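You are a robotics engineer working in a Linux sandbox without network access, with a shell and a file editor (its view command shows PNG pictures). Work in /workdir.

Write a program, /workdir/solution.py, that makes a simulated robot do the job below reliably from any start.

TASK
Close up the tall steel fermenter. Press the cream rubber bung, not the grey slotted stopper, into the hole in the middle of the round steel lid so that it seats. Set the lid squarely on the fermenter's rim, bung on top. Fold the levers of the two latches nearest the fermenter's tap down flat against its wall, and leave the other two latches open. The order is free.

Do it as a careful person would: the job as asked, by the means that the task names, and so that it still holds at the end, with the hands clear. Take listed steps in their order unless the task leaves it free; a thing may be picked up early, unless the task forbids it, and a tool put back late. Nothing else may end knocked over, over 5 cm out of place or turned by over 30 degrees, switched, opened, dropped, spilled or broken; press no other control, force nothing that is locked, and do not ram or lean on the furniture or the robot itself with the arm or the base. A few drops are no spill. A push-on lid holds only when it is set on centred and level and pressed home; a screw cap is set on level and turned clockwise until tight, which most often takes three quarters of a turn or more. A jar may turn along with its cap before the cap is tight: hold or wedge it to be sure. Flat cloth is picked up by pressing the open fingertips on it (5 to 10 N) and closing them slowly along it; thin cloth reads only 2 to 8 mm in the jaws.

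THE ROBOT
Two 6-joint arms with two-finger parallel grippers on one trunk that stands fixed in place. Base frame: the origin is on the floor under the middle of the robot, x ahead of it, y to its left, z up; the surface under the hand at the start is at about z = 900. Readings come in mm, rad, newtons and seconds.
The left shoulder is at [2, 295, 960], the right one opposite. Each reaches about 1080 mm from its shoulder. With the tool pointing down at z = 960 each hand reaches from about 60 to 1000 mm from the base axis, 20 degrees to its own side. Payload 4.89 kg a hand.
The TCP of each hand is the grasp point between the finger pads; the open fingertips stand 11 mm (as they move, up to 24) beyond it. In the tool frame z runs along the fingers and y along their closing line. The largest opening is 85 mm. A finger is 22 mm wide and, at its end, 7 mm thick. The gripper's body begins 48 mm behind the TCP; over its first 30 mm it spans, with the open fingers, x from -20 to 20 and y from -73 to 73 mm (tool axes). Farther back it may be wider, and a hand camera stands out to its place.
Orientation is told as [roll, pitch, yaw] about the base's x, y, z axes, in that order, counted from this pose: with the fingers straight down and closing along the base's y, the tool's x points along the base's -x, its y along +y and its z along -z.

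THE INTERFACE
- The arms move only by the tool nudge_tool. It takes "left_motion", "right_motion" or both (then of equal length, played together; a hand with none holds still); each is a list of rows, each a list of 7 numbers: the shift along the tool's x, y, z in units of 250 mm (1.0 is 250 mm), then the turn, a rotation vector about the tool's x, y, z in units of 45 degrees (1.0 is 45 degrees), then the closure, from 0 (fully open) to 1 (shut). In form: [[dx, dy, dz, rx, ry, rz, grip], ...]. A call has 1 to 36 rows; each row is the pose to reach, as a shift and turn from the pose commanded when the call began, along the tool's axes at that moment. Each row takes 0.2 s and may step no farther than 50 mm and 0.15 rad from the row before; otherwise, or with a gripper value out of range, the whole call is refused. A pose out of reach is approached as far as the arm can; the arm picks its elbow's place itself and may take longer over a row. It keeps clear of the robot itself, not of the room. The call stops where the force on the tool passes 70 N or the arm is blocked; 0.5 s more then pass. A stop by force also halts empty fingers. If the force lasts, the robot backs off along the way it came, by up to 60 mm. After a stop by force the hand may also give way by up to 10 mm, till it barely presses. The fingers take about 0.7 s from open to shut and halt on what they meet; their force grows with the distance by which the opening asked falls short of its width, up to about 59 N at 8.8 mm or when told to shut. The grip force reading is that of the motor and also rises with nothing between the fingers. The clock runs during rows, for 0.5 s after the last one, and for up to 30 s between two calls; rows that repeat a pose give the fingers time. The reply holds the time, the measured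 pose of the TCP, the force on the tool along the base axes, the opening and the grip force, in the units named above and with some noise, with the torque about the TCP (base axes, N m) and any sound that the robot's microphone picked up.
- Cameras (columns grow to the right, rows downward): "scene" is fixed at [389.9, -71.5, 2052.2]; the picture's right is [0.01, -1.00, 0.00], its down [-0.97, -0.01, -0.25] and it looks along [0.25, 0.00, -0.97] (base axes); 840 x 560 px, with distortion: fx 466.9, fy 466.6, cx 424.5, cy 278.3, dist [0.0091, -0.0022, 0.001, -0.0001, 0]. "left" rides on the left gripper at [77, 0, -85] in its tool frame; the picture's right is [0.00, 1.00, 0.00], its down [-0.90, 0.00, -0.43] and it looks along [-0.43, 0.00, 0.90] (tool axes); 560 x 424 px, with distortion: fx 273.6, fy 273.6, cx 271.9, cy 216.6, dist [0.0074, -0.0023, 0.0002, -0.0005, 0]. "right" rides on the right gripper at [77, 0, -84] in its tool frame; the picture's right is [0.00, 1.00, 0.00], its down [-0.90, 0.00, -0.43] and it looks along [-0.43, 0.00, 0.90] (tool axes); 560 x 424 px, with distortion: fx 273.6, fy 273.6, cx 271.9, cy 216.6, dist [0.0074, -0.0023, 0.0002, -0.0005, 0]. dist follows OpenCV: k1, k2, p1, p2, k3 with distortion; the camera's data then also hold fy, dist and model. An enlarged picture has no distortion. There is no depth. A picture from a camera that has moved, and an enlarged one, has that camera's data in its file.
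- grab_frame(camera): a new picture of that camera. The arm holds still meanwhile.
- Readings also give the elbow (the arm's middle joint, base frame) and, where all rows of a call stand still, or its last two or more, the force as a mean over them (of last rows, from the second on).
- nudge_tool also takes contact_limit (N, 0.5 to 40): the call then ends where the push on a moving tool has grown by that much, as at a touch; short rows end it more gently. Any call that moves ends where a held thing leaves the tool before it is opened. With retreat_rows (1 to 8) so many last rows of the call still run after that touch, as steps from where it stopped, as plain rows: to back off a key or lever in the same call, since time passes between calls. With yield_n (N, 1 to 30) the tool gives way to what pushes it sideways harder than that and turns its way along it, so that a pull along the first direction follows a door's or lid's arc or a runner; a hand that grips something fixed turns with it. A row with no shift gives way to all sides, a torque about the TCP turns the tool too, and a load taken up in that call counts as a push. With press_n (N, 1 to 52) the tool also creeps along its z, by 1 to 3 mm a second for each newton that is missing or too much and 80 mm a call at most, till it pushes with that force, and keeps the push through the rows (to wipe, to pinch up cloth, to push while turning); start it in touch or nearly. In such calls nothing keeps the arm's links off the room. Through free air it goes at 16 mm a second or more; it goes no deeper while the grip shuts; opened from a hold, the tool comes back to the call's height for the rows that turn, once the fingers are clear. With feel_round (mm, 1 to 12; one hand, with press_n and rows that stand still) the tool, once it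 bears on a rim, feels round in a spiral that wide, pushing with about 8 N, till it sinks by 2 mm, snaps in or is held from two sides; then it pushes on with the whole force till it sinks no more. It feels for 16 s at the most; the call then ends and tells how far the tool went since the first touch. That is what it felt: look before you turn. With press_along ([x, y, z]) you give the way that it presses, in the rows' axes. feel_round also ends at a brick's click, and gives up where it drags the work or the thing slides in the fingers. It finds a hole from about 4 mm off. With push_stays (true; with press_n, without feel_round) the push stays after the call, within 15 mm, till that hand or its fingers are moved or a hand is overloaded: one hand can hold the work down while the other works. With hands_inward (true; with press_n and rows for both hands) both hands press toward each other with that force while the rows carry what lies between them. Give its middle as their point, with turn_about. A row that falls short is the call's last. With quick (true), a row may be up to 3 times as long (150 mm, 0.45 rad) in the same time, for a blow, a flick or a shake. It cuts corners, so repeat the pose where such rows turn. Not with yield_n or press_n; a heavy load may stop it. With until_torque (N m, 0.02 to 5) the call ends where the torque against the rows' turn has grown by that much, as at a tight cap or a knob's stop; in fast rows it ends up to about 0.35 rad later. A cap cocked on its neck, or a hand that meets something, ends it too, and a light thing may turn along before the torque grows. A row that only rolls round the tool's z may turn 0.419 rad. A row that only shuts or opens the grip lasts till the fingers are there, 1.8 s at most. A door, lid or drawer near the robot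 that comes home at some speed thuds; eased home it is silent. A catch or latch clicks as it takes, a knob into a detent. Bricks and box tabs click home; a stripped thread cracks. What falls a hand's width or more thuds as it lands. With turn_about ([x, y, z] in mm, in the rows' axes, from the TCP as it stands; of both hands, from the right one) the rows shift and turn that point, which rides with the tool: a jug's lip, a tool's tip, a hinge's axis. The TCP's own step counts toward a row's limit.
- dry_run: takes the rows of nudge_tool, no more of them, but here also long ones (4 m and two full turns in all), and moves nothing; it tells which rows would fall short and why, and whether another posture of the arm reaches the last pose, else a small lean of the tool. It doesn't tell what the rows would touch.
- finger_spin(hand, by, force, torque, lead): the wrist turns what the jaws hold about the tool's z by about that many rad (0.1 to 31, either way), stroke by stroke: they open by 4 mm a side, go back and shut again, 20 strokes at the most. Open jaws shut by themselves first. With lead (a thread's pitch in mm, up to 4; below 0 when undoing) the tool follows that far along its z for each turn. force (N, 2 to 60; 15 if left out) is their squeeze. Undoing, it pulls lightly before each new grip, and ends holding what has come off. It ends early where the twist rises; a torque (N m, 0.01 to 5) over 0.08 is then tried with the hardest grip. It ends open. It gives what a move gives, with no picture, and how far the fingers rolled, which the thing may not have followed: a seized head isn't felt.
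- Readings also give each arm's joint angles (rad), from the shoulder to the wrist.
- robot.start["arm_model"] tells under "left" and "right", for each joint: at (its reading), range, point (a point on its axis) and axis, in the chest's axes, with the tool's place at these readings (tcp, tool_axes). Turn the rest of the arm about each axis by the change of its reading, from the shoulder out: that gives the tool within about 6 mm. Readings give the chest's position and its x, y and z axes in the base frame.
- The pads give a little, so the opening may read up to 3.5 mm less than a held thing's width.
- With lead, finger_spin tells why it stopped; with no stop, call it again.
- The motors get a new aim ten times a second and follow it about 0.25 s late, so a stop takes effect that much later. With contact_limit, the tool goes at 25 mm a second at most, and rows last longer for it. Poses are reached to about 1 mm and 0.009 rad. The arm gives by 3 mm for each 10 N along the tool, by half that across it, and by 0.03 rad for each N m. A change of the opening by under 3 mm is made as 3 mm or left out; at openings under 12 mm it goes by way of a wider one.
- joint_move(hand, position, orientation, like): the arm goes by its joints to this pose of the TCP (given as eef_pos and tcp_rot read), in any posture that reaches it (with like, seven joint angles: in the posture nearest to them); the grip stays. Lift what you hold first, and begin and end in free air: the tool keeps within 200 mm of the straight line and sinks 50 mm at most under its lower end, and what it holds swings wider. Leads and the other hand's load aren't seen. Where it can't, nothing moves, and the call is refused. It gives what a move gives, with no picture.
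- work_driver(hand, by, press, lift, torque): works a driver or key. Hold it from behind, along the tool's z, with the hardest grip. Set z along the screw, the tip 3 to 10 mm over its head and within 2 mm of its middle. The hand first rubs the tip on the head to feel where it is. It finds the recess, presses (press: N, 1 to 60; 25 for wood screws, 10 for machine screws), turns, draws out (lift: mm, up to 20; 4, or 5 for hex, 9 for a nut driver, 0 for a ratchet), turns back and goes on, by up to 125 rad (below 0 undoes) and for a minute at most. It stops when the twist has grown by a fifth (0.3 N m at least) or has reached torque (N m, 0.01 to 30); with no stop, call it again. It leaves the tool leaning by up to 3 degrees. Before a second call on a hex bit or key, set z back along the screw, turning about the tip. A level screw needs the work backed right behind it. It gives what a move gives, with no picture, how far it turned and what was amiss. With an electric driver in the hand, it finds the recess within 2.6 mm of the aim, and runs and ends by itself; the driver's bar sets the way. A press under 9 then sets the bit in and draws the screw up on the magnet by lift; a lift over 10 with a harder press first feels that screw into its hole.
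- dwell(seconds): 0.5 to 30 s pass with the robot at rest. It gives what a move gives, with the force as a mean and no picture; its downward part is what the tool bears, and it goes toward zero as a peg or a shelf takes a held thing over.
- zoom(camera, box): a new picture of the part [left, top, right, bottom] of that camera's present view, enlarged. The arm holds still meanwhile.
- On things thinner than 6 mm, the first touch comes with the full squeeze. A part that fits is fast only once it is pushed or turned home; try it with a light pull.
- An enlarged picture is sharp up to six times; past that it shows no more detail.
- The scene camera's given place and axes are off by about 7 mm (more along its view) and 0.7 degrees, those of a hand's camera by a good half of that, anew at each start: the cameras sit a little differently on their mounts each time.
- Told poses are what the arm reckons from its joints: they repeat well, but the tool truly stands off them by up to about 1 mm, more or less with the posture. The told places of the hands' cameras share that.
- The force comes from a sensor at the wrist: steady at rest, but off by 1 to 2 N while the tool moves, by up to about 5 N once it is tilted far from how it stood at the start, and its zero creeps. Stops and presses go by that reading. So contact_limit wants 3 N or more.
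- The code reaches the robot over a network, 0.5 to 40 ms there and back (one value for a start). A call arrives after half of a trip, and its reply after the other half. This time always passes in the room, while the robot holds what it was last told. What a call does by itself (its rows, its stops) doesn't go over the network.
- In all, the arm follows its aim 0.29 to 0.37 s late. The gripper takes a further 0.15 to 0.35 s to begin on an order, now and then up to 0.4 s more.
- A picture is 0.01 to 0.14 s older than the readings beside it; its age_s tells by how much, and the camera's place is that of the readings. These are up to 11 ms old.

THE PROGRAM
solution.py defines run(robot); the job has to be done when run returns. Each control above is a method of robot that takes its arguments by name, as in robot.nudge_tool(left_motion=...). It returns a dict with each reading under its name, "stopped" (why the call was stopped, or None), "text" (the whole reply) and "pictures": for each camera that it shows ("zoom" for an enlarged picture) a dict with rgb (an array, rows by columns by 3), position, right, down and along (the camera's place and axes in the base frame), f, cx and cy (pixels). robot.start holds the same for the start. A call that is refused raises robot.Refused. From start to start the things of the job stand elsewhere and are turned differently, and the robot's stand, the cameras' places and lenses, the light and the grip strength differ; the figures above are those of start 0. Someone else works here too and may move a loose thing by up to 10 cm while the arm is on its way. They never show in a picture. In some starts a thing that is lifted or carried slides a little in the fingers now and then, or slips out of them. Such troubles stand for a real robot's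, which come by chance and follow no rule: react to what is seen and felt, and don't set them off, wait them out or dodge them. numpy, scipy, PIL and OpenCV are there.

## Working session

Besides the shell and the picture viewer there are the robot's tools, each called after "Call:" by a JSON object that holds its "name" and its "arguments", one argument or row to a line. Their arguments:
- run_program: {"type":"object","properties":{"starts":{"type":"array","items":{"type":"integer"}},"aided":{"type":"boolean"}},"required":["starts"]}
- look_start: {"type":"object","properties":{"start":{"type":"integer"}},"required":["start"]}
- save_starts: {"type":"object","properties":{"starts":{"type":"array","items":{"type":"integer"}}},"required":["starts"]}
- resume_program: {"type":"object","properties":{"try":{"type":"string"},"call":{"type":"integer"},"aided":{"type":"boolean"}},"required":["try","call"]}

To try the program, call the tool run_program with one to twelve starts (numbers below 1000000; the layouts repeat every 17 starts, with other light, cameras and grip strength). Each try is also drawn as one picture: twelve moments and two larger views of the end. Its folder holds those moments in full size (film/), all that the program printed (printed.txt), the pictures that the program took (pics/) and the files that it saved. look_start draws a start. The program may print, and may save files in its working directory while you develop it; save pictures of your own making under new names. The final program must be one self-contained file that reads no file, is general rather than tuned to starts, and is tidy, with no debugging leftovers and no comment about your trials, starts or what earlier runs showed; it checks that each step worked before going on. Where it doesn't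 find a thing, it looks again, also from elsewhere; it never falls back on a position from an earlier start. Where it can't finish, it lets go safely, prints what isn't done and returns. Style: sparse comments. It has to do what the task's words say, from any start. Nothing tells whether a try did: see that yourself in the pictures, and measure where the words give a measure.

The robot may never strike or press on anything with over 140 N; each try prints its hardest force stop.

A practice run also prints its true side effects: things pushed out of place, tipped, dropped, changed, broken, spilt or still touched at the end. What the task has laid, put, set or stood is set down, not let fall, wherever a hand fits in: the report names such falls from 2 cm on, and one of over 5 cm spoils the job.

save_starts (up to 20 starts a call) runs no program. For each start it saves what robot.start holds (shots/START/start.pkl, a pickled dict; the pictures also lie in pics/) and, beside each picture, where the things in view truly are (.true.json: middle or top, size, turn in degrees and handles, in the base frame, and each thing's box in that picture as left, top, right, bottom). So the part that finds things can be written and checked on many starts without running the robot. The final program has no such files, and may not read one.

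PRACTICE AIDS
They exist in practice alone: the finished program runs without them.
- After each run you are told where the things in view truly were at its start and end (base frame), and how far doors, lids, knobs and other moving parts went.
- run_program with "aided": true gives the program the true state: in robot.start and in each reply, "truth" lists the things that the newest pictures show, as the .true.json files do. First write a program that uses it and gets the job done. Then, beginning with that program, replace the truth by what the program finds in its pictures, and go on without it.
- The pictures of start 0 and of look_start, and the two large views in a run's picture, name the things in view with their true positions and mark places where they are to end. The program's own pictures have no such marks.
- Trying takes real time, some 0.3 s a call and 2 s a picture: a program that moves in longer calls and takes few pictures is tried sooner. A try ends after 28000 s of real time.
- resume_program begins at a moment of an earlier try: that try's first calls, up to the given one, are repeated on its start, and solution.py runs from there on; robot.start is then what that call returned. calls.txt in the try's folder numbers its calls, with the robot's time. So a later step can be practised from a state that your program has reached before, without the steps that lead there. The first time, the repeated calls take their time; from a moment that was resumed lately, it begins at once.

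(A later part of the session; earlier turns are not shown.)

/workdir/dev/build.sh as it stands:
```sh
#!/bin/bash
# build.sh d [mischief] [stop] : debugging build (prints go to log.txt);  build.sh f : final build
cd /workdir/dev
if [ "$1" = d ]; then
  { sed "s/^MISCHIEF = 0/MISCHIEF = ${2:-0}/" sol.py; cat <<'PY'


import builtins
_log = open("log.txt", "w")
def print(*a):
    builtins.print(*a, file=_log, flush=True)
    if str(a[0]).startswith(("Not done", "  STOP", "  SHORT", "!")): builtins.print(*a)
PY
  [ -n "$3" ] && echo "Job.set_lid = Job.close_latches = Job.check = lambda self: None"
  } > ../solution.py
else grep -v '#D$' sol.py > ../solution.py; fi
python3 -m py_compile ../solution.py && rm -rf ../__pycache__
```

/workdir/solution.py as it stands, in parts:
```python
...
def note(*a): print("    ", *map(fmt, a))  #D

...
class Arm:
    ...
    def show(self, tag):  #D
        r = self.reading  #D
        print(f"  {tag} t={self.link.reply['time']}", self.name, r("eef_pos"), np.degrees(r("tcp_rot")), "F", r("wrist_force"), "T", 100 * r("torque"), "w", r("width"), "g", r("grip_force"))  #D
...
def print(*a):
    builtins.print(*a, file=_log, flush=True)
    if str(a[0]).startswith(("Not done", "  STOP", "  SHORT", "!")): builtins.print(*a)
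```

```bash
cd /workdir/runs; for d in 040_start*; do echo == $d; grep -E 'shoved|levers|lid down|ALOFT|ASIDE|MOVED|LEVER|OFFSET rim|mishap' $d/log.txt | cut -c1-110; done
```

```text
== 040_start100
  FITTINGS levers 0.56 55.25 tap 199.0 0.31 0.09
! shoved [ 29.5 -27.9   0. ]
  OFFSET rim_outline [0. 0. 0.] [ 29.6 -27.6   0. ] 0.86 2
  OFFSET rim_outline [0. 0. 0.] [ 0.1 -0.2  0. ] 0.85 1
  levers under lid [63.  20.1  8.9 23.2]
  lid down [ 0.6  0.6 -5.7] t=183.3 left [ 907.1   42.3 1266.9] [  0.6 -50.1 -24.8] F [-1.2 -0.8 -2.5] T [12. 
  ALOFT (array([0.6, 0.1, 0. ]), array([-0.8, -0. ,  1. ]))
  FITTINGS levers 0.5 55.25 tap 199.0 0.37 0.06
  ASIDE [0.6 0.1 0. ]
! shoved [89.5 22.8  0. ]
  MOVED? (array([90., 23.,  0.]), array([-0.8, -0. ,  1. ]))
  LEVER 0 False 0.79 0.05
  ASIDE [90. 23.  0.]
  levers 0.49398518 0.27000844
  FITTINGS levers 0.49 55.5 tap 199.25 0.39 0.15
  MOVED? (array([ 0.1, -0. ,  0. ]), array([-0.8, -0. ,  1. ]))
  LEVER 0 True 0.79 0.23
  ASIDE [ 0.1 -0.   0. ]
  MOVED? (array([ 0.2, -0.1,  0. ]), array([-0.8, -0. ,  1. ]))
  LEVER 1 True 0.76 0.36
  ASIDE [ 0.1 -0.   0. ]
== 040_start103
  FITTINGS levers 0.59 55.75 tap 199.75 0.35 0.13
! shoved [-29.   -1.4   0. ]
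  OFFSET rim_outline [0. 0. 0.] [-28.9  -1.8   0. ] 0.87 2
  OFFSET rim_outline [0. 0. 0.] [-0.1  0.3  0. ] 0.88 2
  levers under lid [28.6 62.5 13.3 19.2]
  lid down [-0.   0.2 -5.5] t=127.8 right [ 809.3  -66.5 1266.8] [ -0.3 -50.2  25.6] F [-0.2  1.  -4.8] T [  1
  ALOFT (array([-0.4,  0.1,  0. ]), array([-0.7,  0. ,  1. ]))
  FITTINGS levers 0.56 55.75 tap 199.75 0.36 0.05
  ASIDE [-0.4  0.1  0. ]
! shoved [34.8 61.5  0. ]
  MOVED? (array([34.5, 61.5,  0. ]), array([-0.7,  0. ,  1. ]))
  LEVER 0 False 0.78 0.04
  ASIDE [34.5 61.6  0. ]
  levers 0.54998744 0.24731135
  FITTINGS levers 0.55 56.0 tap 199.75 0.35 0.05
  MOVED? (array([-0.1, -0.1,  0. ]), array([-0.7,  0. ,  1. ]))
  LEVER 0 True 0.78 0.14
  ASIDE [-0.1 -0.   0. ]
  MOVED? (array([-0.1, -0.1,  0. ]), array([-0.7,  0. ,  1. ]))
  LEVER 1 True 0.7 0.37
  ASIDE [-0.1 -0.1  0. ]
== 040_start108
  FITTINGS levers 0.57 55.25 tap 199.0 0.41 0.13
! shoved [-71.7 -32.1   0. ]
  OFFSET rim_outline [0. 0. 0.] [-71.8 -32.    0. ] 0.9 2
  OFFSET rim_outline [0. 0. 0.] [ 0. -0.  0.] 0.9 2
  levers under lid [58.5 61.8 30.1 39.5]
  lid down [-0.5  0.1 -4.9] t=130.2 right [ 806.5  -67.7 1266.9] [  0.6 -50.2  24.9] F [ 0.   1.  -5.5] T [  4
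  ALOFT (array([-2.1,  0.4,  0. ]), array([-0.4, -0.1,  1. ]))
  FITTINGS levers 0.61 55.75 tap 199.5 0.42 0.05
  ASIDE [-2.1  0.4  0. ]
! shoved [46.4 -9.1  0. ]
  MOVED? (array([44.5, -8.7,  0. ]), array([-0.4, -0.1,  1. ]))
  LEVER 0 False 0.62 0.06
  ASIDE [44.5 -8.7  0. ]
  levers 0.43681175 0.20060223
  FITTINGS levers 0.44 55.0 tap 198.75 0.25 0.05
  MOVED? (array([-0.2,  0. ,  0. ]), array([-0.4, -0.1,  1. ]))
  LEVER 0 True 0.62 0.13
  ASIDE [-0.1  0.   0. ]
  MOVED? (array([-0.1,  0. ,  0. ]), array([-0.4, -0.1,  1. ]))
  LEVER 1 True 0.3 0.05
  ASIDE [-0.1 -0.   0. ]
== 040_start111
  FITTINGS levers 0.55 56.25 tap 201.0 0.38 0.12
! shoved [ 5.  78.3  0. ]
  OFFSET rim_outline [0. 0. 0.] [ 4.9 78.2  0. ] 0.88 2
  OFFSET rim_outline [0. 0. 0.] [0.2 0.1 0. ] 0.88 2
  levers under lid [29.5 74.3 18.6 20.9]
  lid down [ 0.   0.3 -5.9] t=133.0 right [ 858.9  -17.2 1266.7] [  0.  -50.4  27.3] F [ 2.3 -0.9 -2.9] T [-2.
  ALOFT (array([-0.1,  1.4,  0. ]), array([-0.6, -0.2,  1. ]))
  FITTINGS levers 0.51 56.0 tap 200.0 0.41 0.05
  ASIDE [-0.2  1.4  0. ]
! shoved [-20.  58.   0.]
  MOVED? (array([-20.2,  59.4,   0. ]), array([-0.6, -0.2,  1. ]))
  LEVER 0 False 0.54 0.14
  ASIDE [-20.2  59.4   0. ]
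  levers 0.50284964 0.17133823
  FITTINGS levers 0.5 56.25 tap 200.25 0.41 0.05
  MOVED? (array([ 0., -0.,  0.]), array([-0.6, -0.2,  1. ]))
  LEVER 0 True 0.54 0.31
  ASIDE [0. 0. 0.]
  MOVED? (array([ 0., -0.,  0.]), array([-0.6, -0.2,  1. ]))
  LEVER 1 True 0.6 0.05
  ASIDE [ 0. -0.  0.]
```

```bash
cd /workdir/dev; ./build.sh f; cd ..; wc solution.py; awk 'length>120{print FILENAME": "FNR": "length}' solution.py; python3 -m pyflakes solution.py 2>&1 | head; python3 - <<'E'
import re,ast
s=open('/workdir/solution.py').read()
names=set()
for n in ast.walk(ast.parse(s)):
    if isinstance(n,(ast.FunctionDef,ast.ClassDef)): names.add(n.name)
    if isinstance(n,ast.Name) and isinstance(n.ctx,ast.Store): names.add(n.id)
print([n for n in names if len(re.findall(r'\b'+n+r'\b',s))<2])
print([w for w in ('MISCHIEF','note(','show(','truth','open(','shove','#D') if w in s])
print(re.findall(r'\n\n\n\n|[ ]+\n',s))
E
sed -n '/# The lid. The scene/,$p' solution.py
```

```text
 1093  5838 48953 solution.py
python3.13: No module named pyflakes
['run']
[]
[]
    # The lid. The scene camera compares lid and rim in its own frame, in which the rim is at seen_rim.

    def fermenter_view(self):
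        return self.scene(self.rim - 50 * UP, 540)

    def measure_fermenter(self):
        self.park()
        scales = np.arange(0.96, 1.041, 0.005)
        for width in (540, 480, 620):
            self.rim = self.search(find_rim, RIM_HEIGHT, "the fermenter")
            self.park()
            view = self.scene(self.rim - 50 * UP, width)
            outlines = scaled(rim_outline(azimuth(self.rim - view.origin)), scales)
            self.rim, score, number = match(view, self.rim, outlines, 25, 0.5)[0]
            self.seen_rim = view.origin + (self.rim - view.origin) / scales[number]
            self.latches = find_latches(view, self.seen_rim)
            if score > 0.6 and self.latches:
                return
        raise Trouble("the fermenter's rim, latches and tap could not be made out")

    def offset(self, outline, expected, reach=35):
        """How far a round thing is from where it is expected, counted from the rim; None if it isn't seen."""
        centre = self.seen_rim + expected
        for width in (440, 540):
            view = self.scene(centre, width + 2 * max(reach - 35, 0))
            outlines = scaled(outline(azimuth(centre - view.origin)), np.arange(0.99, 1.011, 0.005))
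            place, score, number = match(view, centre, outlines, reach, 0.5)[0]
            if score > 0.5:
                return place - centre
        return None

    def bung_over_rim(self):
        """Place and line of sight of the bung, counted from where it should end; None if it isn't up there."""
        view = self.fermenter_view()
        centre = self.seen_rim + (SEATED_HEIGHT - LID_OVERLAP) * UP
        for place in find_bung(view, centre, 115):
            if apart(place, centre) < 115:
                return place - centre, (view.origin - place) / (view.origin - place)[2]
        return None

    def bung_on_bench(self, arm):
        for _ in range(3):
            self.bung = self.prepare(arm, find_bung, SEATED_HEIGHT, self.bung, "the bung in the lid")
            top = self.hover(arm, find_bung, SEATED_HEIGHT, self.bung)
            if top is not None:
                self.bung, self.lid = top, at_height(top, self.table + HOLE_HEIGHT)
                return top
            self.bung = self.search(find_bung, SEATED_HEIGHT, "the bung in the lid")
        raise Trouble("the lid could not be measured")

    def top_aloft(self, shift):
        return self.rim + (SEATED_HEIGHT - LID_OVERLAP) * UP + shift

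    def reach_round_bung(self, arm, top, sight):
        """Feels for the lid beside the bung, whose top lies on the line of sight, and leaves the open fingers
        on both sides of the bung. Gives the true place of its top, or None if the lid isn't felt."""
        axes = tool(arm.bearing(top) - 20 * arm.side * (top[2] < self.table + 100), LID_TILT)
        arm.jaws(READY)
        for _ in range(3):
            touch = top - (SEATED_HEIGHT - LID_HEIGHT - 4) * UP - axes @ LOWER_CORNER
            arm.go(touch + 50 * UP, axes)
            if not (arm.go(touch + 8 * UP, axes, step=10, contact_limit=4)
                    or arm.lower_to_touch(touch - 10 * UP, axes, 3)):
                break
            higher = arm.position[2] - touch[2]
            top = top + higher * sight
            if abs(higher) < 3:
                arm.go(at_height(touch, arm.position[2] + 4.2), axes)
                return top
        return None

    def take_lid(self, arm, top, sight=UP):
        """Lifts the lid a little by the bung; gives the place of its foot in the tool frame, or None if it stays."""
        top = self.reach_round_bung(arm, top, sight)
        if top is not None:
            empty = arm.steady_force()
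            arm.jaws(0)
            held = (top - SEATED_HEIGHT * UP - arm.position) @ arm.axes
            arm.lift(15, step=4)
            weight = (empty - arm.steady_force())[2]
            if arm.holding and weight > 2.2:
                return held
            if arm.holding:
                arm.lower_to_touch(arm.position - 16 * UP, arm.axes)
        arm.release(50)
        return None

    def carry_lid(self, arm, held, foot, axes, **options):
        if not arm.holding or arm.go(foot - axes @ held, axes, **options) or not arm.holding:
            raise Mishap

    def aim_lid(self, arm, held):
        """Corrects the rim's place by where the held lid is seen; gives the size of the correction."""
        error = self.offset(lid_outline, arm.position + arm.axes @ held - self.rim)
        if error is None:
            raise Mishap
        self.rim = self.rim - error
        return np.linalg.norm(error)

    def before_rim(self):
        """The place beside the fermenter where the lid goes up and down."""
        return self.rim + LIFT_DISTANCE * radial(azimuth(self.lid - self.rim)) + LID_CLEARANCE * UP

    def follow_rim(self):
        """Keeps up with the open fermenter if it has been shifted; tells whether its rim is seen."""
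        moved = self.offset(rim_outline, 0 * UP, 110)
        if moved is not None:
            self.rim, self.seen_rim = self.rim + moved, self.seen_rim + moved
        return moved is not None

    def raise_lid(self, arm, held):
        """Brings the lid from the bench, or off the fermenter, to where both it and the rim can be seen."""
        foot = arm.position + arm.axes @ held
        if foot[2] < self.table + 100:
            self.follow_rim()
            clear = self.keep_off(foot, LIFT_DISTANCE)
        else:
            clear = at_height(foot, self.rim[2] + LID_CLEARANCE)
        self.carry_lid(arm, held, clear, arm.axes, step=15)
        self.carry_lid(arm, held, self.before_rim(), tool(arm.bearing(self.rim), LID_TILT), step=25, turn=0.08)
        if not self.follow_rim():
            raise Mishap
        self.aim_lid(arm, held)

    def lower_lid(self, arm, held, wary):
        """Brings the lid down on the rim; tells whether it sits there. If wary, a lever must be seen in its place
        first, and the lid must be felt to sink over the rim."""
        axes = tool(arm.bearing(self.rim), LID_TILT)
        self.carry_lid(arm, held, self.rim + LID_CLEARANCE * UP, axes, step=25)
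        if wary and match_around(self.fermenter_view(), self.seen_rim, OPEN_LEVER, self.latches).max() < 0.4:
            return False
        self.aim_lid(arm, held)
        if arm.go(self.rim + 8 * UP - axes @ held, axes, step=10, contact_limit=7):
            return False
        for _ in range(4):
            if self.aim_lid(arm, held) < 4:
                self.carry_lid(arm, held, self.rim + 5 * UP, axes)
                arm.lower_to_touch(self.rim - (LID_OVERLAP + 10) * UP - axes @ held, axes, 7)
                foot = arm.position + arm.axes @ held
                if not arm.holding or foot[2] - self.rim[2] > (-2.5 if wary else 3):
                    return False
                self.aim_lid(arm, held)
                if apart(foot, self.rim) < 2:
                    return True
            self.carry_lid(arm, held, self.rim + 8 * UP, axes, step=10)
        return False

    def land_lid(self, arm, held):
        for wary in (True, False):
            self.raise_lid(arm, held)
            if self.lower_lid(arm, held, wary):
                arm.release(45)
                return
        raise Mishap

    def put_lid_back(self, arm, held):
        foot, aside = arm.position + arm.axes @ held, self.before_rim()
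        if apart(foot, self.rim) < LIFT_DISTANCE - 20 and foot[2] > self.table + 100:
            arm.go(at_height(foot, aside[2]) - arm.axes @ held, step=10)
            arm.go(aside - arm.axes @ held, step=25)
        foot = at_height(arm.position + arm.axes @ held, self.table)
        if not arm.go(foot + 25 * UP - arm.axes @ held, step=20):
            arm.lower_to_touch(foot - 10 * UP - arm.axes @ held, arm.axes, 7)
        self.bung = foot
        arm.release(50)

    def popped(self):
        return self.link.last_heard("snap", "pop") == "pop"

    def reseat_bung(self):
        """Presses the bung home again, up on the fermenter, if it was heard to pop out of its seat."""
        for _ in range(3):
            aloft = self.bung_over_rim() if self.popped() else None
            if aloft is None:
                return
            arm = self.arm_for(self.rim)
            axes = tool(arm.bearing(self.rim), LID_TILT)
            touch = self.rim + (RESTING_HEIGHT - LID_OVERLAP) * UP + aloft[0] - axes @ SHUT_CORNER
            arm.go(touch + 50 * UP, axes)
            arm.press(touch, axes)
            arm.park()

    def lid_is_on(self):
        error = self.offset(lid_outline, -LID_OVERLAP * UP)
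        return error is not None and np.linalg.norm(error) < 6

    def lid_aside(self):
        """Like bung_over_rim, but keeps up with the fermenter if it has been shifted along with its lid."""
        self.reseat_bung()
        aloft = self.bung_over_rim() or self.bung_over_rim()
        if aloft is None:
            raise Trouble("the lid is no longer seen on the fermenter")
        shift, sight = aloft
        if np.linalg.norm(shift) > 3:
            view = self.fermenter_view()
            if match_levers(view, self.seen_rim + shift).max() > match_levers(view, self.seen_rim).max() + 0.05:
                self.rim, self.seen_rim = self.rim + shift, self.seen_rim + shift
                self.latches = find_latches(view, self.seen_rim) or self.latches
                return 0 * shift, sight
        return shift, sight

    def keep_lid_centred(self):
        """Slides the lid back to the middle of the rim if it has crept aside."""
        for allowed in (3, 4, 5):
            shift, sight = self.lid_aside()
            if np.linalg.norm(shift) < allowed:
                return
            arm = self.arm_for(self.rim)
            top = self.reach_round_bung(arm, self.top_aloft(shift), sight)
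            if top is not None:
                arm.jaws(0)
                arm.go(arm.position + (self.rim - top) * FLAT, step=2, contact_limit=8)
            arm.release(45)
            arm.park()
        if np.linalg.norm(self.lid_aside()[0]) > 6:
            raise Trouble("the lid would not stay in the middle of the rim")

    def set_lid(self):
        aloft = None
        for _ in range(6):
            if aloft is None:
                self.measure_fermenter()
                arm = self.arm_for(self.rim)
                held = self.take_lid(arm, self.bung_on_bench(arm))
                if held is None:
                    self.work_bung_in(arm, True)
                    continue
            else:
                held = self.take_lid(arm, self.top_aloft(aloft[0]), aloft[1])
            try:
                if held is not None:
                    self.land_lid(arm, held)
            except Mishap:
                if arm.holding:
                    self.put_lid_back(arm, held)
                else:
                    self.bung = arm.position
                    arm.release(45)
            self.park()
            jolted = self.popped()
            self.reseat_bung()
            aloft = self.bung_over_rim()
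            if not jolted and aloft is not None and np.linalg.norm(aloft[0]) < 5 and self.lid_is_on():
                return
        raise Trouble("the lid would not sit on the rim")

    # The latches

    def has_moved(self):
        aloft = self.bung_over_rim()
        return aloft is not None and np.linalg.norm(aloft[0]) > 7

    def fold(self, latch, inward):
        """Pushes a lever down along its arc with shut fingers; tells whether it clicked home."""
        out = radial(latch)
        arm = self.arm_for(out)
        axes = tool(latch - 180, LATCH_TILT)
        pivot = self.rim + (PIVOT_RADIUS - inward) * out - PIVOT_DEPTH * UP

        def at(angle):
            way = radial(angle) * (38 + 0.14 * max(angle, 0))
            return pivot + way[0] * out + way[1] * UP - axes @ UPPER_CORNER

        arm.grip = 1.0
        clicked = False
        if not (arm.go(at(38) + 60 * out + 45 * UP, axes) or self.has_moved()
                or arm.go(at(38), axes, step=10, contact_limit=6)):
            free = arm.steady_force()
            for angle in (24, 10, -10, -30, -42, -52, -58, -63, -67, -71, -75, -79):
                clicks = self.link.sounds.count("click")
                stop = arm.go(at(angle), axes, step=3)
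                clicked = self.link.sounds.count("click") > clicks
                if stop or clicked and angle < -45 or (arm.reading("wrist_force") - free) @ out > 6:
                    break
        arm.go(arm.position + 50 * out, step=10)
        arm.lift(100)
        arm.park()
        return clicked

    def lever_showing(self, number):
        return match_around(self.fermenter_view(), self.seen_rim, LEVER_TIP, self.latches)[number]

    def close_latch(self, number):
        """Tells whether the lever clicked and stayed down: it is out of sight, or a second push finds it shut."""
        showing, clicked = self.lever_showing(number), False
        for inward in (0, 1.5, 4, -2):
            self.keep_lid_centred()
            before, clicked = clicked, self.fold(self.latches[number], inward)
            if before and not clicked or clicked and self.lever_showing(number) < max(0.7 * showing, 0.35):
                return True
        return False

    def close_latches(self):
        self.latches = find_latches(self.fermenter_view(), self.seen_rim) or self.latches
        shut = [self.close_latch(number) for number in (0, 1)]
        if not all(shut):
            raise Trouble(f"{shut.count(False)} of the two did not click shut")

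    def check(self):
        self.keep_lid_centred()
        if self.popped():
            raise Trouble("the bung has come out of its seat")
        if not self.lid_is_on():
            raise Trouble("the lid is no longer seen where it was set on the rim")


def run(robot):
    job = Job(robot)
    steps = {"seating the bung": job.seat_bung, "setting the lid on": job.set_lid,
             "folding the latches": job.close_latches, "making sure that lid and bung still sit": job.check}
    try:
        for name in list(steps):
            steps[name]()
            del steps[name]
    except (Trouble, robot.Refused) as trouble:
        print(f"Not done: {', '.join(steps)} ({trouble}).")
        job.let_go()
```

Call:
{"name": "run_program", "arguments": {
  "starts": [400,401,402,403,404,405,406,407,408],
  "aided": false
}}

```text
start 400: the program ran to its end; ended at 182 s after 153 calls; force stops 0; side effects: none; picture: runs/041_start400/film.png
truly, at the start (base frame, mm): fermenter lid middle [456.0, -90.0, 915.0], turned 95.0 degrees; fermenter rim top [867.0, -13.0, 1217.0], turned -90.0 degrees; front right lid latch middle [779.0, -141.0, 1188.0], turned to 100.0 degrees (shut 0.0, open 100.0); front left lid latch middle [739.0, 75.0, 1188.0], turned to 100.0 degrees (shut 0.0, open 100.0); front left latch bail middle [731.0, 81.0, 1227.0], turned to -118.0 degrees (shut 0.0, open -118.0); front right latch bail middle [773.0, -149.0, 1227.0], turned to -118.0 degrees (shut 0.0, open -118.0)
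truly, at the end (base frame, mm): fermenter lid middle [868.0, -14.0, 1227.0], turned 139.0 degrees; fermenter rim top [867.0, -13.0, 1217.0], turned -90.0 degrees; front right lid latch middle [788.0, -127.0, 1164.0], turned to 0.0 degrees (shut 0.0, open 100.0); front left lid latch middle [753.0, 66.0, 1164.0], turned to 0.1 degrees (shut 0.0, open 100.0)
truly, parts that move: front right lid latch turns from 0 (shut) to 100 (open) degrees: 100 at the start, 0 to 100 on the way, 0 at the end; front left lid latch turns from 0 (shut) to 100 (open) degrees: 100 at the start, 0.1 to 100 on the way, 0.1 at the end; front left latch bail turns from 0 (shut) to -118 (open) degrees: -118 at the start, -118 to -0.1 on the way, -0.1 at the end; front right latch bail turns from 0 (shut) to -118 (open) degrees: -118 at the start, -118 to -0 on the way, -0 at the end; fermenter valve lever turns from 0 (shut) to 90 (open) degrees: 0 at the start, 0 to 0 on the way, -0 at the end; back left latch bail turns from 0 (shut) to -118 (open) degrees: -118 at the start, -118 to -117.7 on the way, -117.7 at the end; back right latch bail turns from 0 (shut) to -118 (open) degrees: -118 at the start, -118 to -117.7 on the way, -117.7 at the end; back left lid latch turns from 0 (shut) to 100 (open) degrees: 100 at the start, 99.8 to 100 on the way, 99.8 at the end

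start 401: the program ran to its end; ended at 188 s after 155 calls; force stops 0; side effects: none; picture: runs/041_start401/film.png
truly, at the start (base frame, mm): fermenter lid middle [465.0, -50.0, 915.0], turned 93.0 degrees; fermenter rim top [867.0, 37.0, 1217.0], turned -90.0 degrees; front right lid latch middle [779.0, -91.0, 1188.0], turned to 100.0 degrees (shut 0.0, open 100.0); front left lid latch middle [739.0, 125.0, 1188.0], turned to 100.0 degrees (shut 0.0, open 100.0); front left latch bail middle [731.0, 131.0, 1227.0], turned to -118.0 degrees (shut 0.0, open -118.0)
truly, at the end (base frame, mm): fermenter lid middle [865.0, 37.0, 1227.0], turned 138.0 degrees; fermenter rim top [867.0, 37.0, 1217.0], turned -90.0 degrees; front right lid latch middle [788.0, -77.0, 1164.0], turned to 0.0 degrees (shut 0.0, open 100.0); front left lid latch middle [753.0, 115.0, 1164.0], turned to 0.1 degrees (shut 0.0, open 100.0)
truly, parts that move: front right lid latch turns from 0 (shut) to 100 (open) degrees: 100 at the start, 0 to 100 on the way, 0 at the end; front left lid latch turns from 0 (shut) to 100 (open) degrees: 100 at the start, 0.1 to 100 on the way, 0.1 at the end; front left latch bail turns from 0 (shut) to -118 (open) degrees: -118 at the start, -118 to -0.1 on the way, -0.1 at the end; front right latch bail turns from 0 (shut) to -118 (open) degrees: -118 at the start, -118 to -0 on the way, -0 at the end; fermenter valve lever turns from 0 (shut) to 90 (open) degrees: 0 at the start, 0 to 0 on the way, -0 at the end; back left latch bail turns from 0 (shut) to -118 (open) degrees: -118 at the start, -118 to -117.6 on the way, -117.6 at the end; back right latch bail turns from 0 (shut) to -118 (open) degrees: -118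 at the start, -118 to -117.6 on the way, -117.6 at the end; back left lid latch turns from 0 (shut) to 100 (open) degrees: 100 at the start, 99.7 to 100 on the way, 99.7 at the end

start 402: the program ran to its end; ended at 197 s after 172 calls; force stops 0; side effects: none; picture: runs/041_start402/film.png
truly, at the start (base frame, mm): fermenter lid middle [459.0, -104.0, 915.0], turned -6.0 degrees; fermenter rim top [867.0, -63.0, 1217.0], turned -90.0 degrees; front right lid latch middle [779.0, -191.0, 1188.0], turned to 100.0 degrees (shut 0.0, open 100.0); front left lid latch middle [739.0, 25.0, 1188.0], turned to 100.0 degrees (shut 0.0, open 100.0); front left latch bail middle [731.0, 31.0, 1227.0], turned to -118.0 degrees (shut 0.0, open -118.0); drilled bung middle [500.0, 130.0, 912.0], turned -90.0 degrees
truly, at the end (base frame, mm): fermenter lid middle [867.0, -63.0, 1227.0], turned -41.0 degrees; fermenter rim top [867.0, -63.0, 1217.0], turned -90.0 degrees; front right lid latch middle [788.0, -177.0, 1164.0], turned to 0.0 degrees (shut 0.0, open 100.0); front left lid latch middle [753.0, 15.0, 1164.0], turned to 0.1 degrees (shut 0.0, open 100.0)
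truly, parts that move: front right lid latch turns from 0 (shut) to 100 (open) degrees: 100 at the start, 0 to 100 on the way, 0 at the end; front left lid latch turns from 0 (shut) to 100 (open) degrees: 100 at the start, 0.1 to 100 on the way, 0.1 at the end; front left latch bail turns from 0 (shut) to -118 (open) degrees: -118 at the start, -118 to -0.1 on the way, -0.1 at the end; fermenter valve lever turns from 0 (shut) to 90 (open) degrees: 0 at the start, 0 to 0 on the way, -0 at the end; front right latch bail turns from 0 (shut) to -118 (open) degrees: -118 at the start, -118 to -0 on the way, -0 at the end; back right latch bail turns from 0 (shut) to -118 (open) degrees: -118 at the start, -118 to -117.7 on the way, -117.7 at the end; back left latch bail turns from 0 (shut) to -118 (open) degrees: -118 at the start, -118 to -117.7 on the way, -117.7 at the end; back right lid latch turns from 0 (shut) to 100 (open) degrees: 100 at the start, 99.8 to 100 on the way, 99.8 at the end

start 403: the program ran to its end; ended at 204 s after 171 calls; force stops 0; side effects: none; picture: runs/041_start403/film.png
truly, at the start (base frame, mm): fermenter lid middle [500.0, -88.0, 915.0], turned 89.0 degrees; fermenter rim top [917.0, -13.0, 1217.0], turned -90.0 degrees; front right lid latch middle [829.0, -141.0, 1188.0], turned to 100.0 degrees (shut 0.0, open 100.0); front left lid latch middle [789.0, 75.0, 1188.0], turned to 100.0 degrees (shut 0.0, open 100.0); front left latch bail middle [781.0, 81.0, 1227.0], turned to -118.0 degrees (shut 0.0, open -118.0)
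truly, at the end (base frame, mm): fermenter lid middle [918.0, -13.0, 1227.0], turned 56.0 degrees; fermenter rim top [917.0, -13.0, 1217.0], turned -90.0 degrees; front right lid latch middle [839.0, -127.0, 1164.0], turned to 0.0 degrees (shut 0.0, open 100.0); front left lid latch middle [804.0, 65.0, 1164.0], turned to 0.1 degrees (shut 0.0, open 100.0)
truly, parts that move: front right lid latch turns from 0 (shut) to 100 (open) degrees: 100 at the start, 0 to 100 on the way, 0 at the end; front left lid latch turns from 0 (shut) to 100 (open) degrees: 100 at the start, 0.1 to 100 on the way, 0.1 at the end; front left latch bail turns from 0 (shut) to -118 (open) degrees: -118 at the start, -118 to -0.1 on the way, -0.1 at the end; front right latch bail turns from 0 (shut) to -118 (open) degrees: -118 at the start, -118 to -0 on the way, -0 at the end; fermenter valve lever turns from 0 (shut) to 90 (open) degrees: 0 at the start, 0 to 0 on the way, 0 at the end; controller down key slides from 0 (shut) to 1 (open) mm: -0 at the start, -0 to -0 on the way, -0 at the end; back right latch bail turns from 0 (shut) to -118 (open) degrees: -118 at the start, -118 to -117.6 on the way, -117.6 at the end; back left latch bail turns from 0 (shut) to -118 (open) degrees: -118 at the start, -118 to -117.6 on the way, -117.6 at the end

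start 404: the program ran to its end; ended at 196 s after 168 calls; force stops 0; side effects: none; picture: runs/041_start404/film.png
truly, at the start (base frame, mm): fermenter lid middle [453.0, -108.0, 915.0], turned -4.0 degrees; fermenter rim top [867.0, -13.0, 1217.0], turned -90.0 degrees; front right lid latch middle [779.0, -141.0, 1188.0], turned to 100.0 degrees (shut 0.0, open 100.0); front left lid latch middle [739.0, 75.0, 1188.0], turned to 100.0 degrees (shut 0.0, open 100.0); front left latch bail middle [731.0, 81.0, 1227.0], turned to -118.0 degrees (shut 0.0, open -118.0); front right latch bail middle [773.0, -149.0, 1227.0], turned to -118.0 degrees (shut 0.0, open -118.0)
truly, at the end (base frame, mm): fermenter lid middle [868.0, -13.0, 1227.0], turned -36.0 degrees; fermenter rim top [867.0, -13.0, 1217.0], turned -90.0 degrees; front right lid latch middle [788.0, -127.0, 1164.0], turned to 0.0 degrees (shut 0.0, open 100.0); front left lid latch middle [753.0, 65.0, 1164.0], turned to 0.1 degrees (shut 0.0, open 100.0)
truly, parts that move: front right lid latch turns from 0 (shut) to 100 (open) degrees: 100 at the start, 0 to 100 on the way, 0 at the end; front left lid latch turns from 0 (shut) to 100 (open) degrees: 100 at the start, 0.1 to 100 on the way, 0.1 at the end; front left latch bail turns from 0 (shut) to -118 (open) degrees: -118 at the start, -118 to -0.1 on the way, -0.1 at the end; front right latch bail turns from 0 (shut) to -118 (open) degrees: -118 at the start, -118 to -0 on the way, -0 at the end; fermenter valve lever turns from 0 (shut) to 90 (open) degrees: 0 at the start, 0 to 0 on the way, -0 at the end; pump carton lid turns from 0 (shut) to 160 (open) degrees: -0 at the start, -0 to -0 on the way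, -0 at the end; controller down key slides from 0 (shut) to 1 (open) mm: -0 at the start, -0 to -0 on the way, -0 at the end; controller set key slides from 0 (shut) to 1 (open) mm: -0 at the start, -0 to -0 on the way, -0 at the end

start 405: the program ran to its end; ended at 204 s after 173 calls; force stops 0; side effects: none; picture: runs/041_start405/film.png
truly, at the start (base frame, mm): fermenter lid middle [455.0, -31.0, 915.0], turned -3.0 degrees; fermenter rim top [867.0, -13.0, 1217.0], turned -90.0 degrees; front right lid latch middle [779.0, -141.0, 1188.0], turned to 100.0 degrees (shut 0.0, open 100.0); front left lid latch middle [739.0, 75.0, 1188.0], turned to 100.0 degrees (shut 0.0, open 100.0); front left latch bail middle [731.0, 81.0, 1227.0], turned to -118.0 degrees (shut 0.0, open -118.0); front right latch bail middle [773.0, -149.0, 1227.0], turned to -118.0 degrees (shut 0.0, open -118.0)
truly, at the end (base frame, mm): fermenter lid middle [865.0, -13.0, 1227.0], turned -40.0 degrees; fermenter rim top [867.0, -13.0, 1217.0], turned -90.0 degrees; front right lid latch middle [788.0, -127.0, 1164.0], turned to 0.0 degrees (shut 0.0, open 100.0); front left lid latch middle [753.0, 65.0, 1164.0], turned to 0.1 degrees (shut 0.0, open 100.0)
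truly, parts that move: front right lid latch turns from 0 (shut) to 100 (open) degrees: 100 at the start, 0 to 100 on the way, 0 at the end; front left lid latch turns from 0 (shut) to 100 (open) degrees: 100 at the start, 0.1 to 100 on the way, 0.1 at the end; front left latch bail turns from 0 (shut) to -118 (open) degrees: -118 at the start, -118 to -0.1 on the way, -0.1 at the end; front right latch bail turns from 0 (shut) to -118 (open) degrees: -118 at the start, -118 to -0 on the way, -0 at the end; fermenter valve lever turns from 0 (shut) to 90 (open) degrees: 0 at the start, 0 to 0 on the way, -0 at the end; back right latch bail turns from 0 (shut) to -118 (open) degrees: -118 at the start, -118 to -117.6 on the way, -117.6 at the end; back left latch bail turns from 0 (shut) to -118 (open) degrees: -118 at the start, -118 to -117.6 on the way, -117.6 at the end; back right lid latch turns from 0 (shut) to 100 (open) degrees: 100 at the start, 99.7 to 100 on the way, 99.7 at the end

start 406: the program ran to its end; ended at 189 s after 154 calls; force stops 0; side effects: none; picture: runs/041_start406/film.png
truly, at the start (base frame, mm): fermenter lid middle [502.0, -80.0, 915.0], turned 82.0 degrees; fermenter rim top [917.0, 37.0, 1217.0], turned -90.0 degrees; front right lid latch middle [829.0, -91.0, 1188.0], turned to 100.0 degrees (shut 0.0, open 100.0); front left lid latch middle [789.0, 125.0, 1188.0], turned to 100.0 degrees (shut 0.0, open 100.0)
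truly, at the end (base frame, mm): fermenter lid middle [917.0, 37.0, 1227.0], turned 127.0 degrees; fermenter rim top [917.0, 37.0, 1217.0], turned -90.0 degrees; front right lid latch middle [838.0, -77.0, 1164.0], turned to 0.0 degrees (shut 0.0, open 100.0); front left lid latch middle [804.0, 115.0, 1164.0], turned to 0.1 degrees (shut 0.0, open 100.0)
truly, parts that move: front right lid latch turns from 0 (shut) to 100 (open) degrees: 100 at the start, 0 to 100 on the way, 0 at the end; front left lid latch turns from 0 (shut) to 100 (open) degrees: 100 at the start, 0.1 to 100 on the way, 0.1 at the end; front right latch bail turns from 0 (shut) to -118 (open) degrees: -118 at the start, -118 to -0 on the way, -0 at the end; fermenter valve lever turns from 0 (shut) to 90 (open) degrees: 0 at the start, 0 to 0 on the way, -0 at the end; front left latch bail turns from 0 (shut) to -118 (open) degrees: -118 at the start, -118 to -0.1 on the way, -0.1 at the end; controller down key slides from 0 (shut) to 1 (open) mm: -0 at the start, -0 to -0 on the way, -0 at the end; controller set key slides from 0 (shut) to 1 (open) mm: -0 at the start, -0 to -0 on the way, -0 at the end; controller up key slides from 0 (shut) to 1 (open) mm: -0 at the start, -0 to -0 on the way, -0 at the end

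start 407: the program ran to its end; ended at 201 s after 169 calls; force stops 0; side effects: none; picture: runs/041_start407/film.png
truly, at the start (base frame, mm): fermenter lid middle [452.0, 28.0, 915.0], turned 10.0 degrees; fermenter rim top [867.0, 37.0, 1217.0], turned -90.0 degrees; front right lid latch middle [779.0, -91.0, 1188.0], turned to 100.0 degrees (shut 0.0, open 100.0); front left lid latch middle [739.0, 125.0, 1188.0], turned to 100.0 degrees (shut 0.0, open 100.0); front left latch bail middle [731.0, 131.0, 1227.0], turned to -118.0 degrees (shut 0.0, open -118.0); front right latch bail middle [773.0, -99.0, 1227.0], turned to -118.0 degrees (shut 0.0, open -118.0)
truly, at the end (base frame, mm): fermenter lid middle [868.0, 36.0, 1227.0], turned 50.0 degrees; fermenter rim top [867.0, 37.0, 1217.0], turned -90.0 degrees; front right lid latch middle [788.0, -77.0, 1164.0], turned to 0.0 degrees (shut 0.0, open 100.0); front left lid latch middle [753.0, 115.0, 1164.0], turned to 0.1 degrees (shut 0.0, open 100.0)
truly, parts that move: front right lid latch turns from 0 (shut) to 100 (open) degrees: 100 at the start, 0 to 100 on the way, 0 at the end; front left lid latch turns from 0 (shut) to 100 (open) degrees: 100 at the start, 0.1 to 100 on the way, 0.1 at the end; front left latch bail turns from 0 (shut) to -118 (open) degrees: -118 at the start, -118 to -0.1 on the way, -0.1 at the end; front right latch bail turns from 0 (shut) to -118 (open) degrees: -118 at the start, -118 to -0 on the way, -0 at the end; fermenter valve lever turns from 0 (shut) to 90 (open) degrees: 0 at the start, 0 to 0 on the way, -0 at the end; back left latch bail turns from 0 (shut) to -118 (open) degrees: -118 at the start, -118 to -117.7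 on the way, -117.7 at the end; back right latch bail turns from 0 (shut) to -118 (open) degrees: -118 at the start, -118 to -117.7 on the way, -117.7 at the end; back left lid latch turns from 0 (shut) to 100 (open) degrees: 100 at the start, 99.7 to 100 on the way, 99.7 at the end

start 408: the program ran to its end; ended at 201 s after 171 calls; force stops 0; side effects: none; picture: runs/041_start408/film.png
truly, at the start (base frame, mm): fermenter lid middle [474.0, -51.0, 915.0], turned -90.0 degrees; fermenter rim top [867.0, -63.0, 1217.0], turned -90.0 degrees; front right lid latch middle [779.0, -191.0, 1188.0], turned to 100.0 degrees (shut 0.0, open 100.0); front left lid latch middle [739.0, 25.0, 1188.0], turned to 100.0 degrees (shut 0.0, open 100.0); front left latch bail middle [731.0, 31.0, 1227.0], turned to -118.0 degrees (shut 0.0, open -118.0)
truly, at the end (base frame, mm): fermenter lid middle [868.0, -63.0, 1227.0], turned -127.0 degrees; fermenter rim top [867.0, -63.0, 1217.0], turned -90.0 degrees; front right lid latch middle [788.0, -176.0, 1164.0], turned to 0.0 degrees (shut 0.0, open 100.0); front left lid latch middle [754.0, 16.0, 1164.0], turned to 0.1 degrees (shut 0.0, open 100.0)
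truly, parts that move: front right lid latch turns from 0 (shut) to 100 (open) degrees: 100 at the start, 0 to 100 on the way, 0 at the end; front left lid latch turns from 0 (shut) to 100 (open) degrees: 100 at the start, 0.1 to 100 on the way, 0.1 at the end; front left latch bail turns from 0 (shut) to -118 (open) degrees: -118 at the start, -118 to -0.1 on the way, -0.1 at the end; fermenter valve lever turns from 0 (shut) to 90 (open) degrees: 0 at the start, 0 to 0 on the way, 0 at the end; front right latch bail turns from 0 (shut) to -118 (open) degrees: -118 at the start, -118 to -0 on the way, -0 at the end; back left lid latch turns from 0 (shut) to 100 (open) degrees: 100 at the start, 99.7 to 100 on the way, 99.7 at the end; back left latch bail turns from 0 (shut) to -118 (open) degrees: -118 at the start, -118 to -117.7 on the way, -117.7 at the end; back right latch bail turns from 0 (shut) to -118 (open) degrees: -118 at the start, -118 to -117.7 on the way, -117.7 at the end
```

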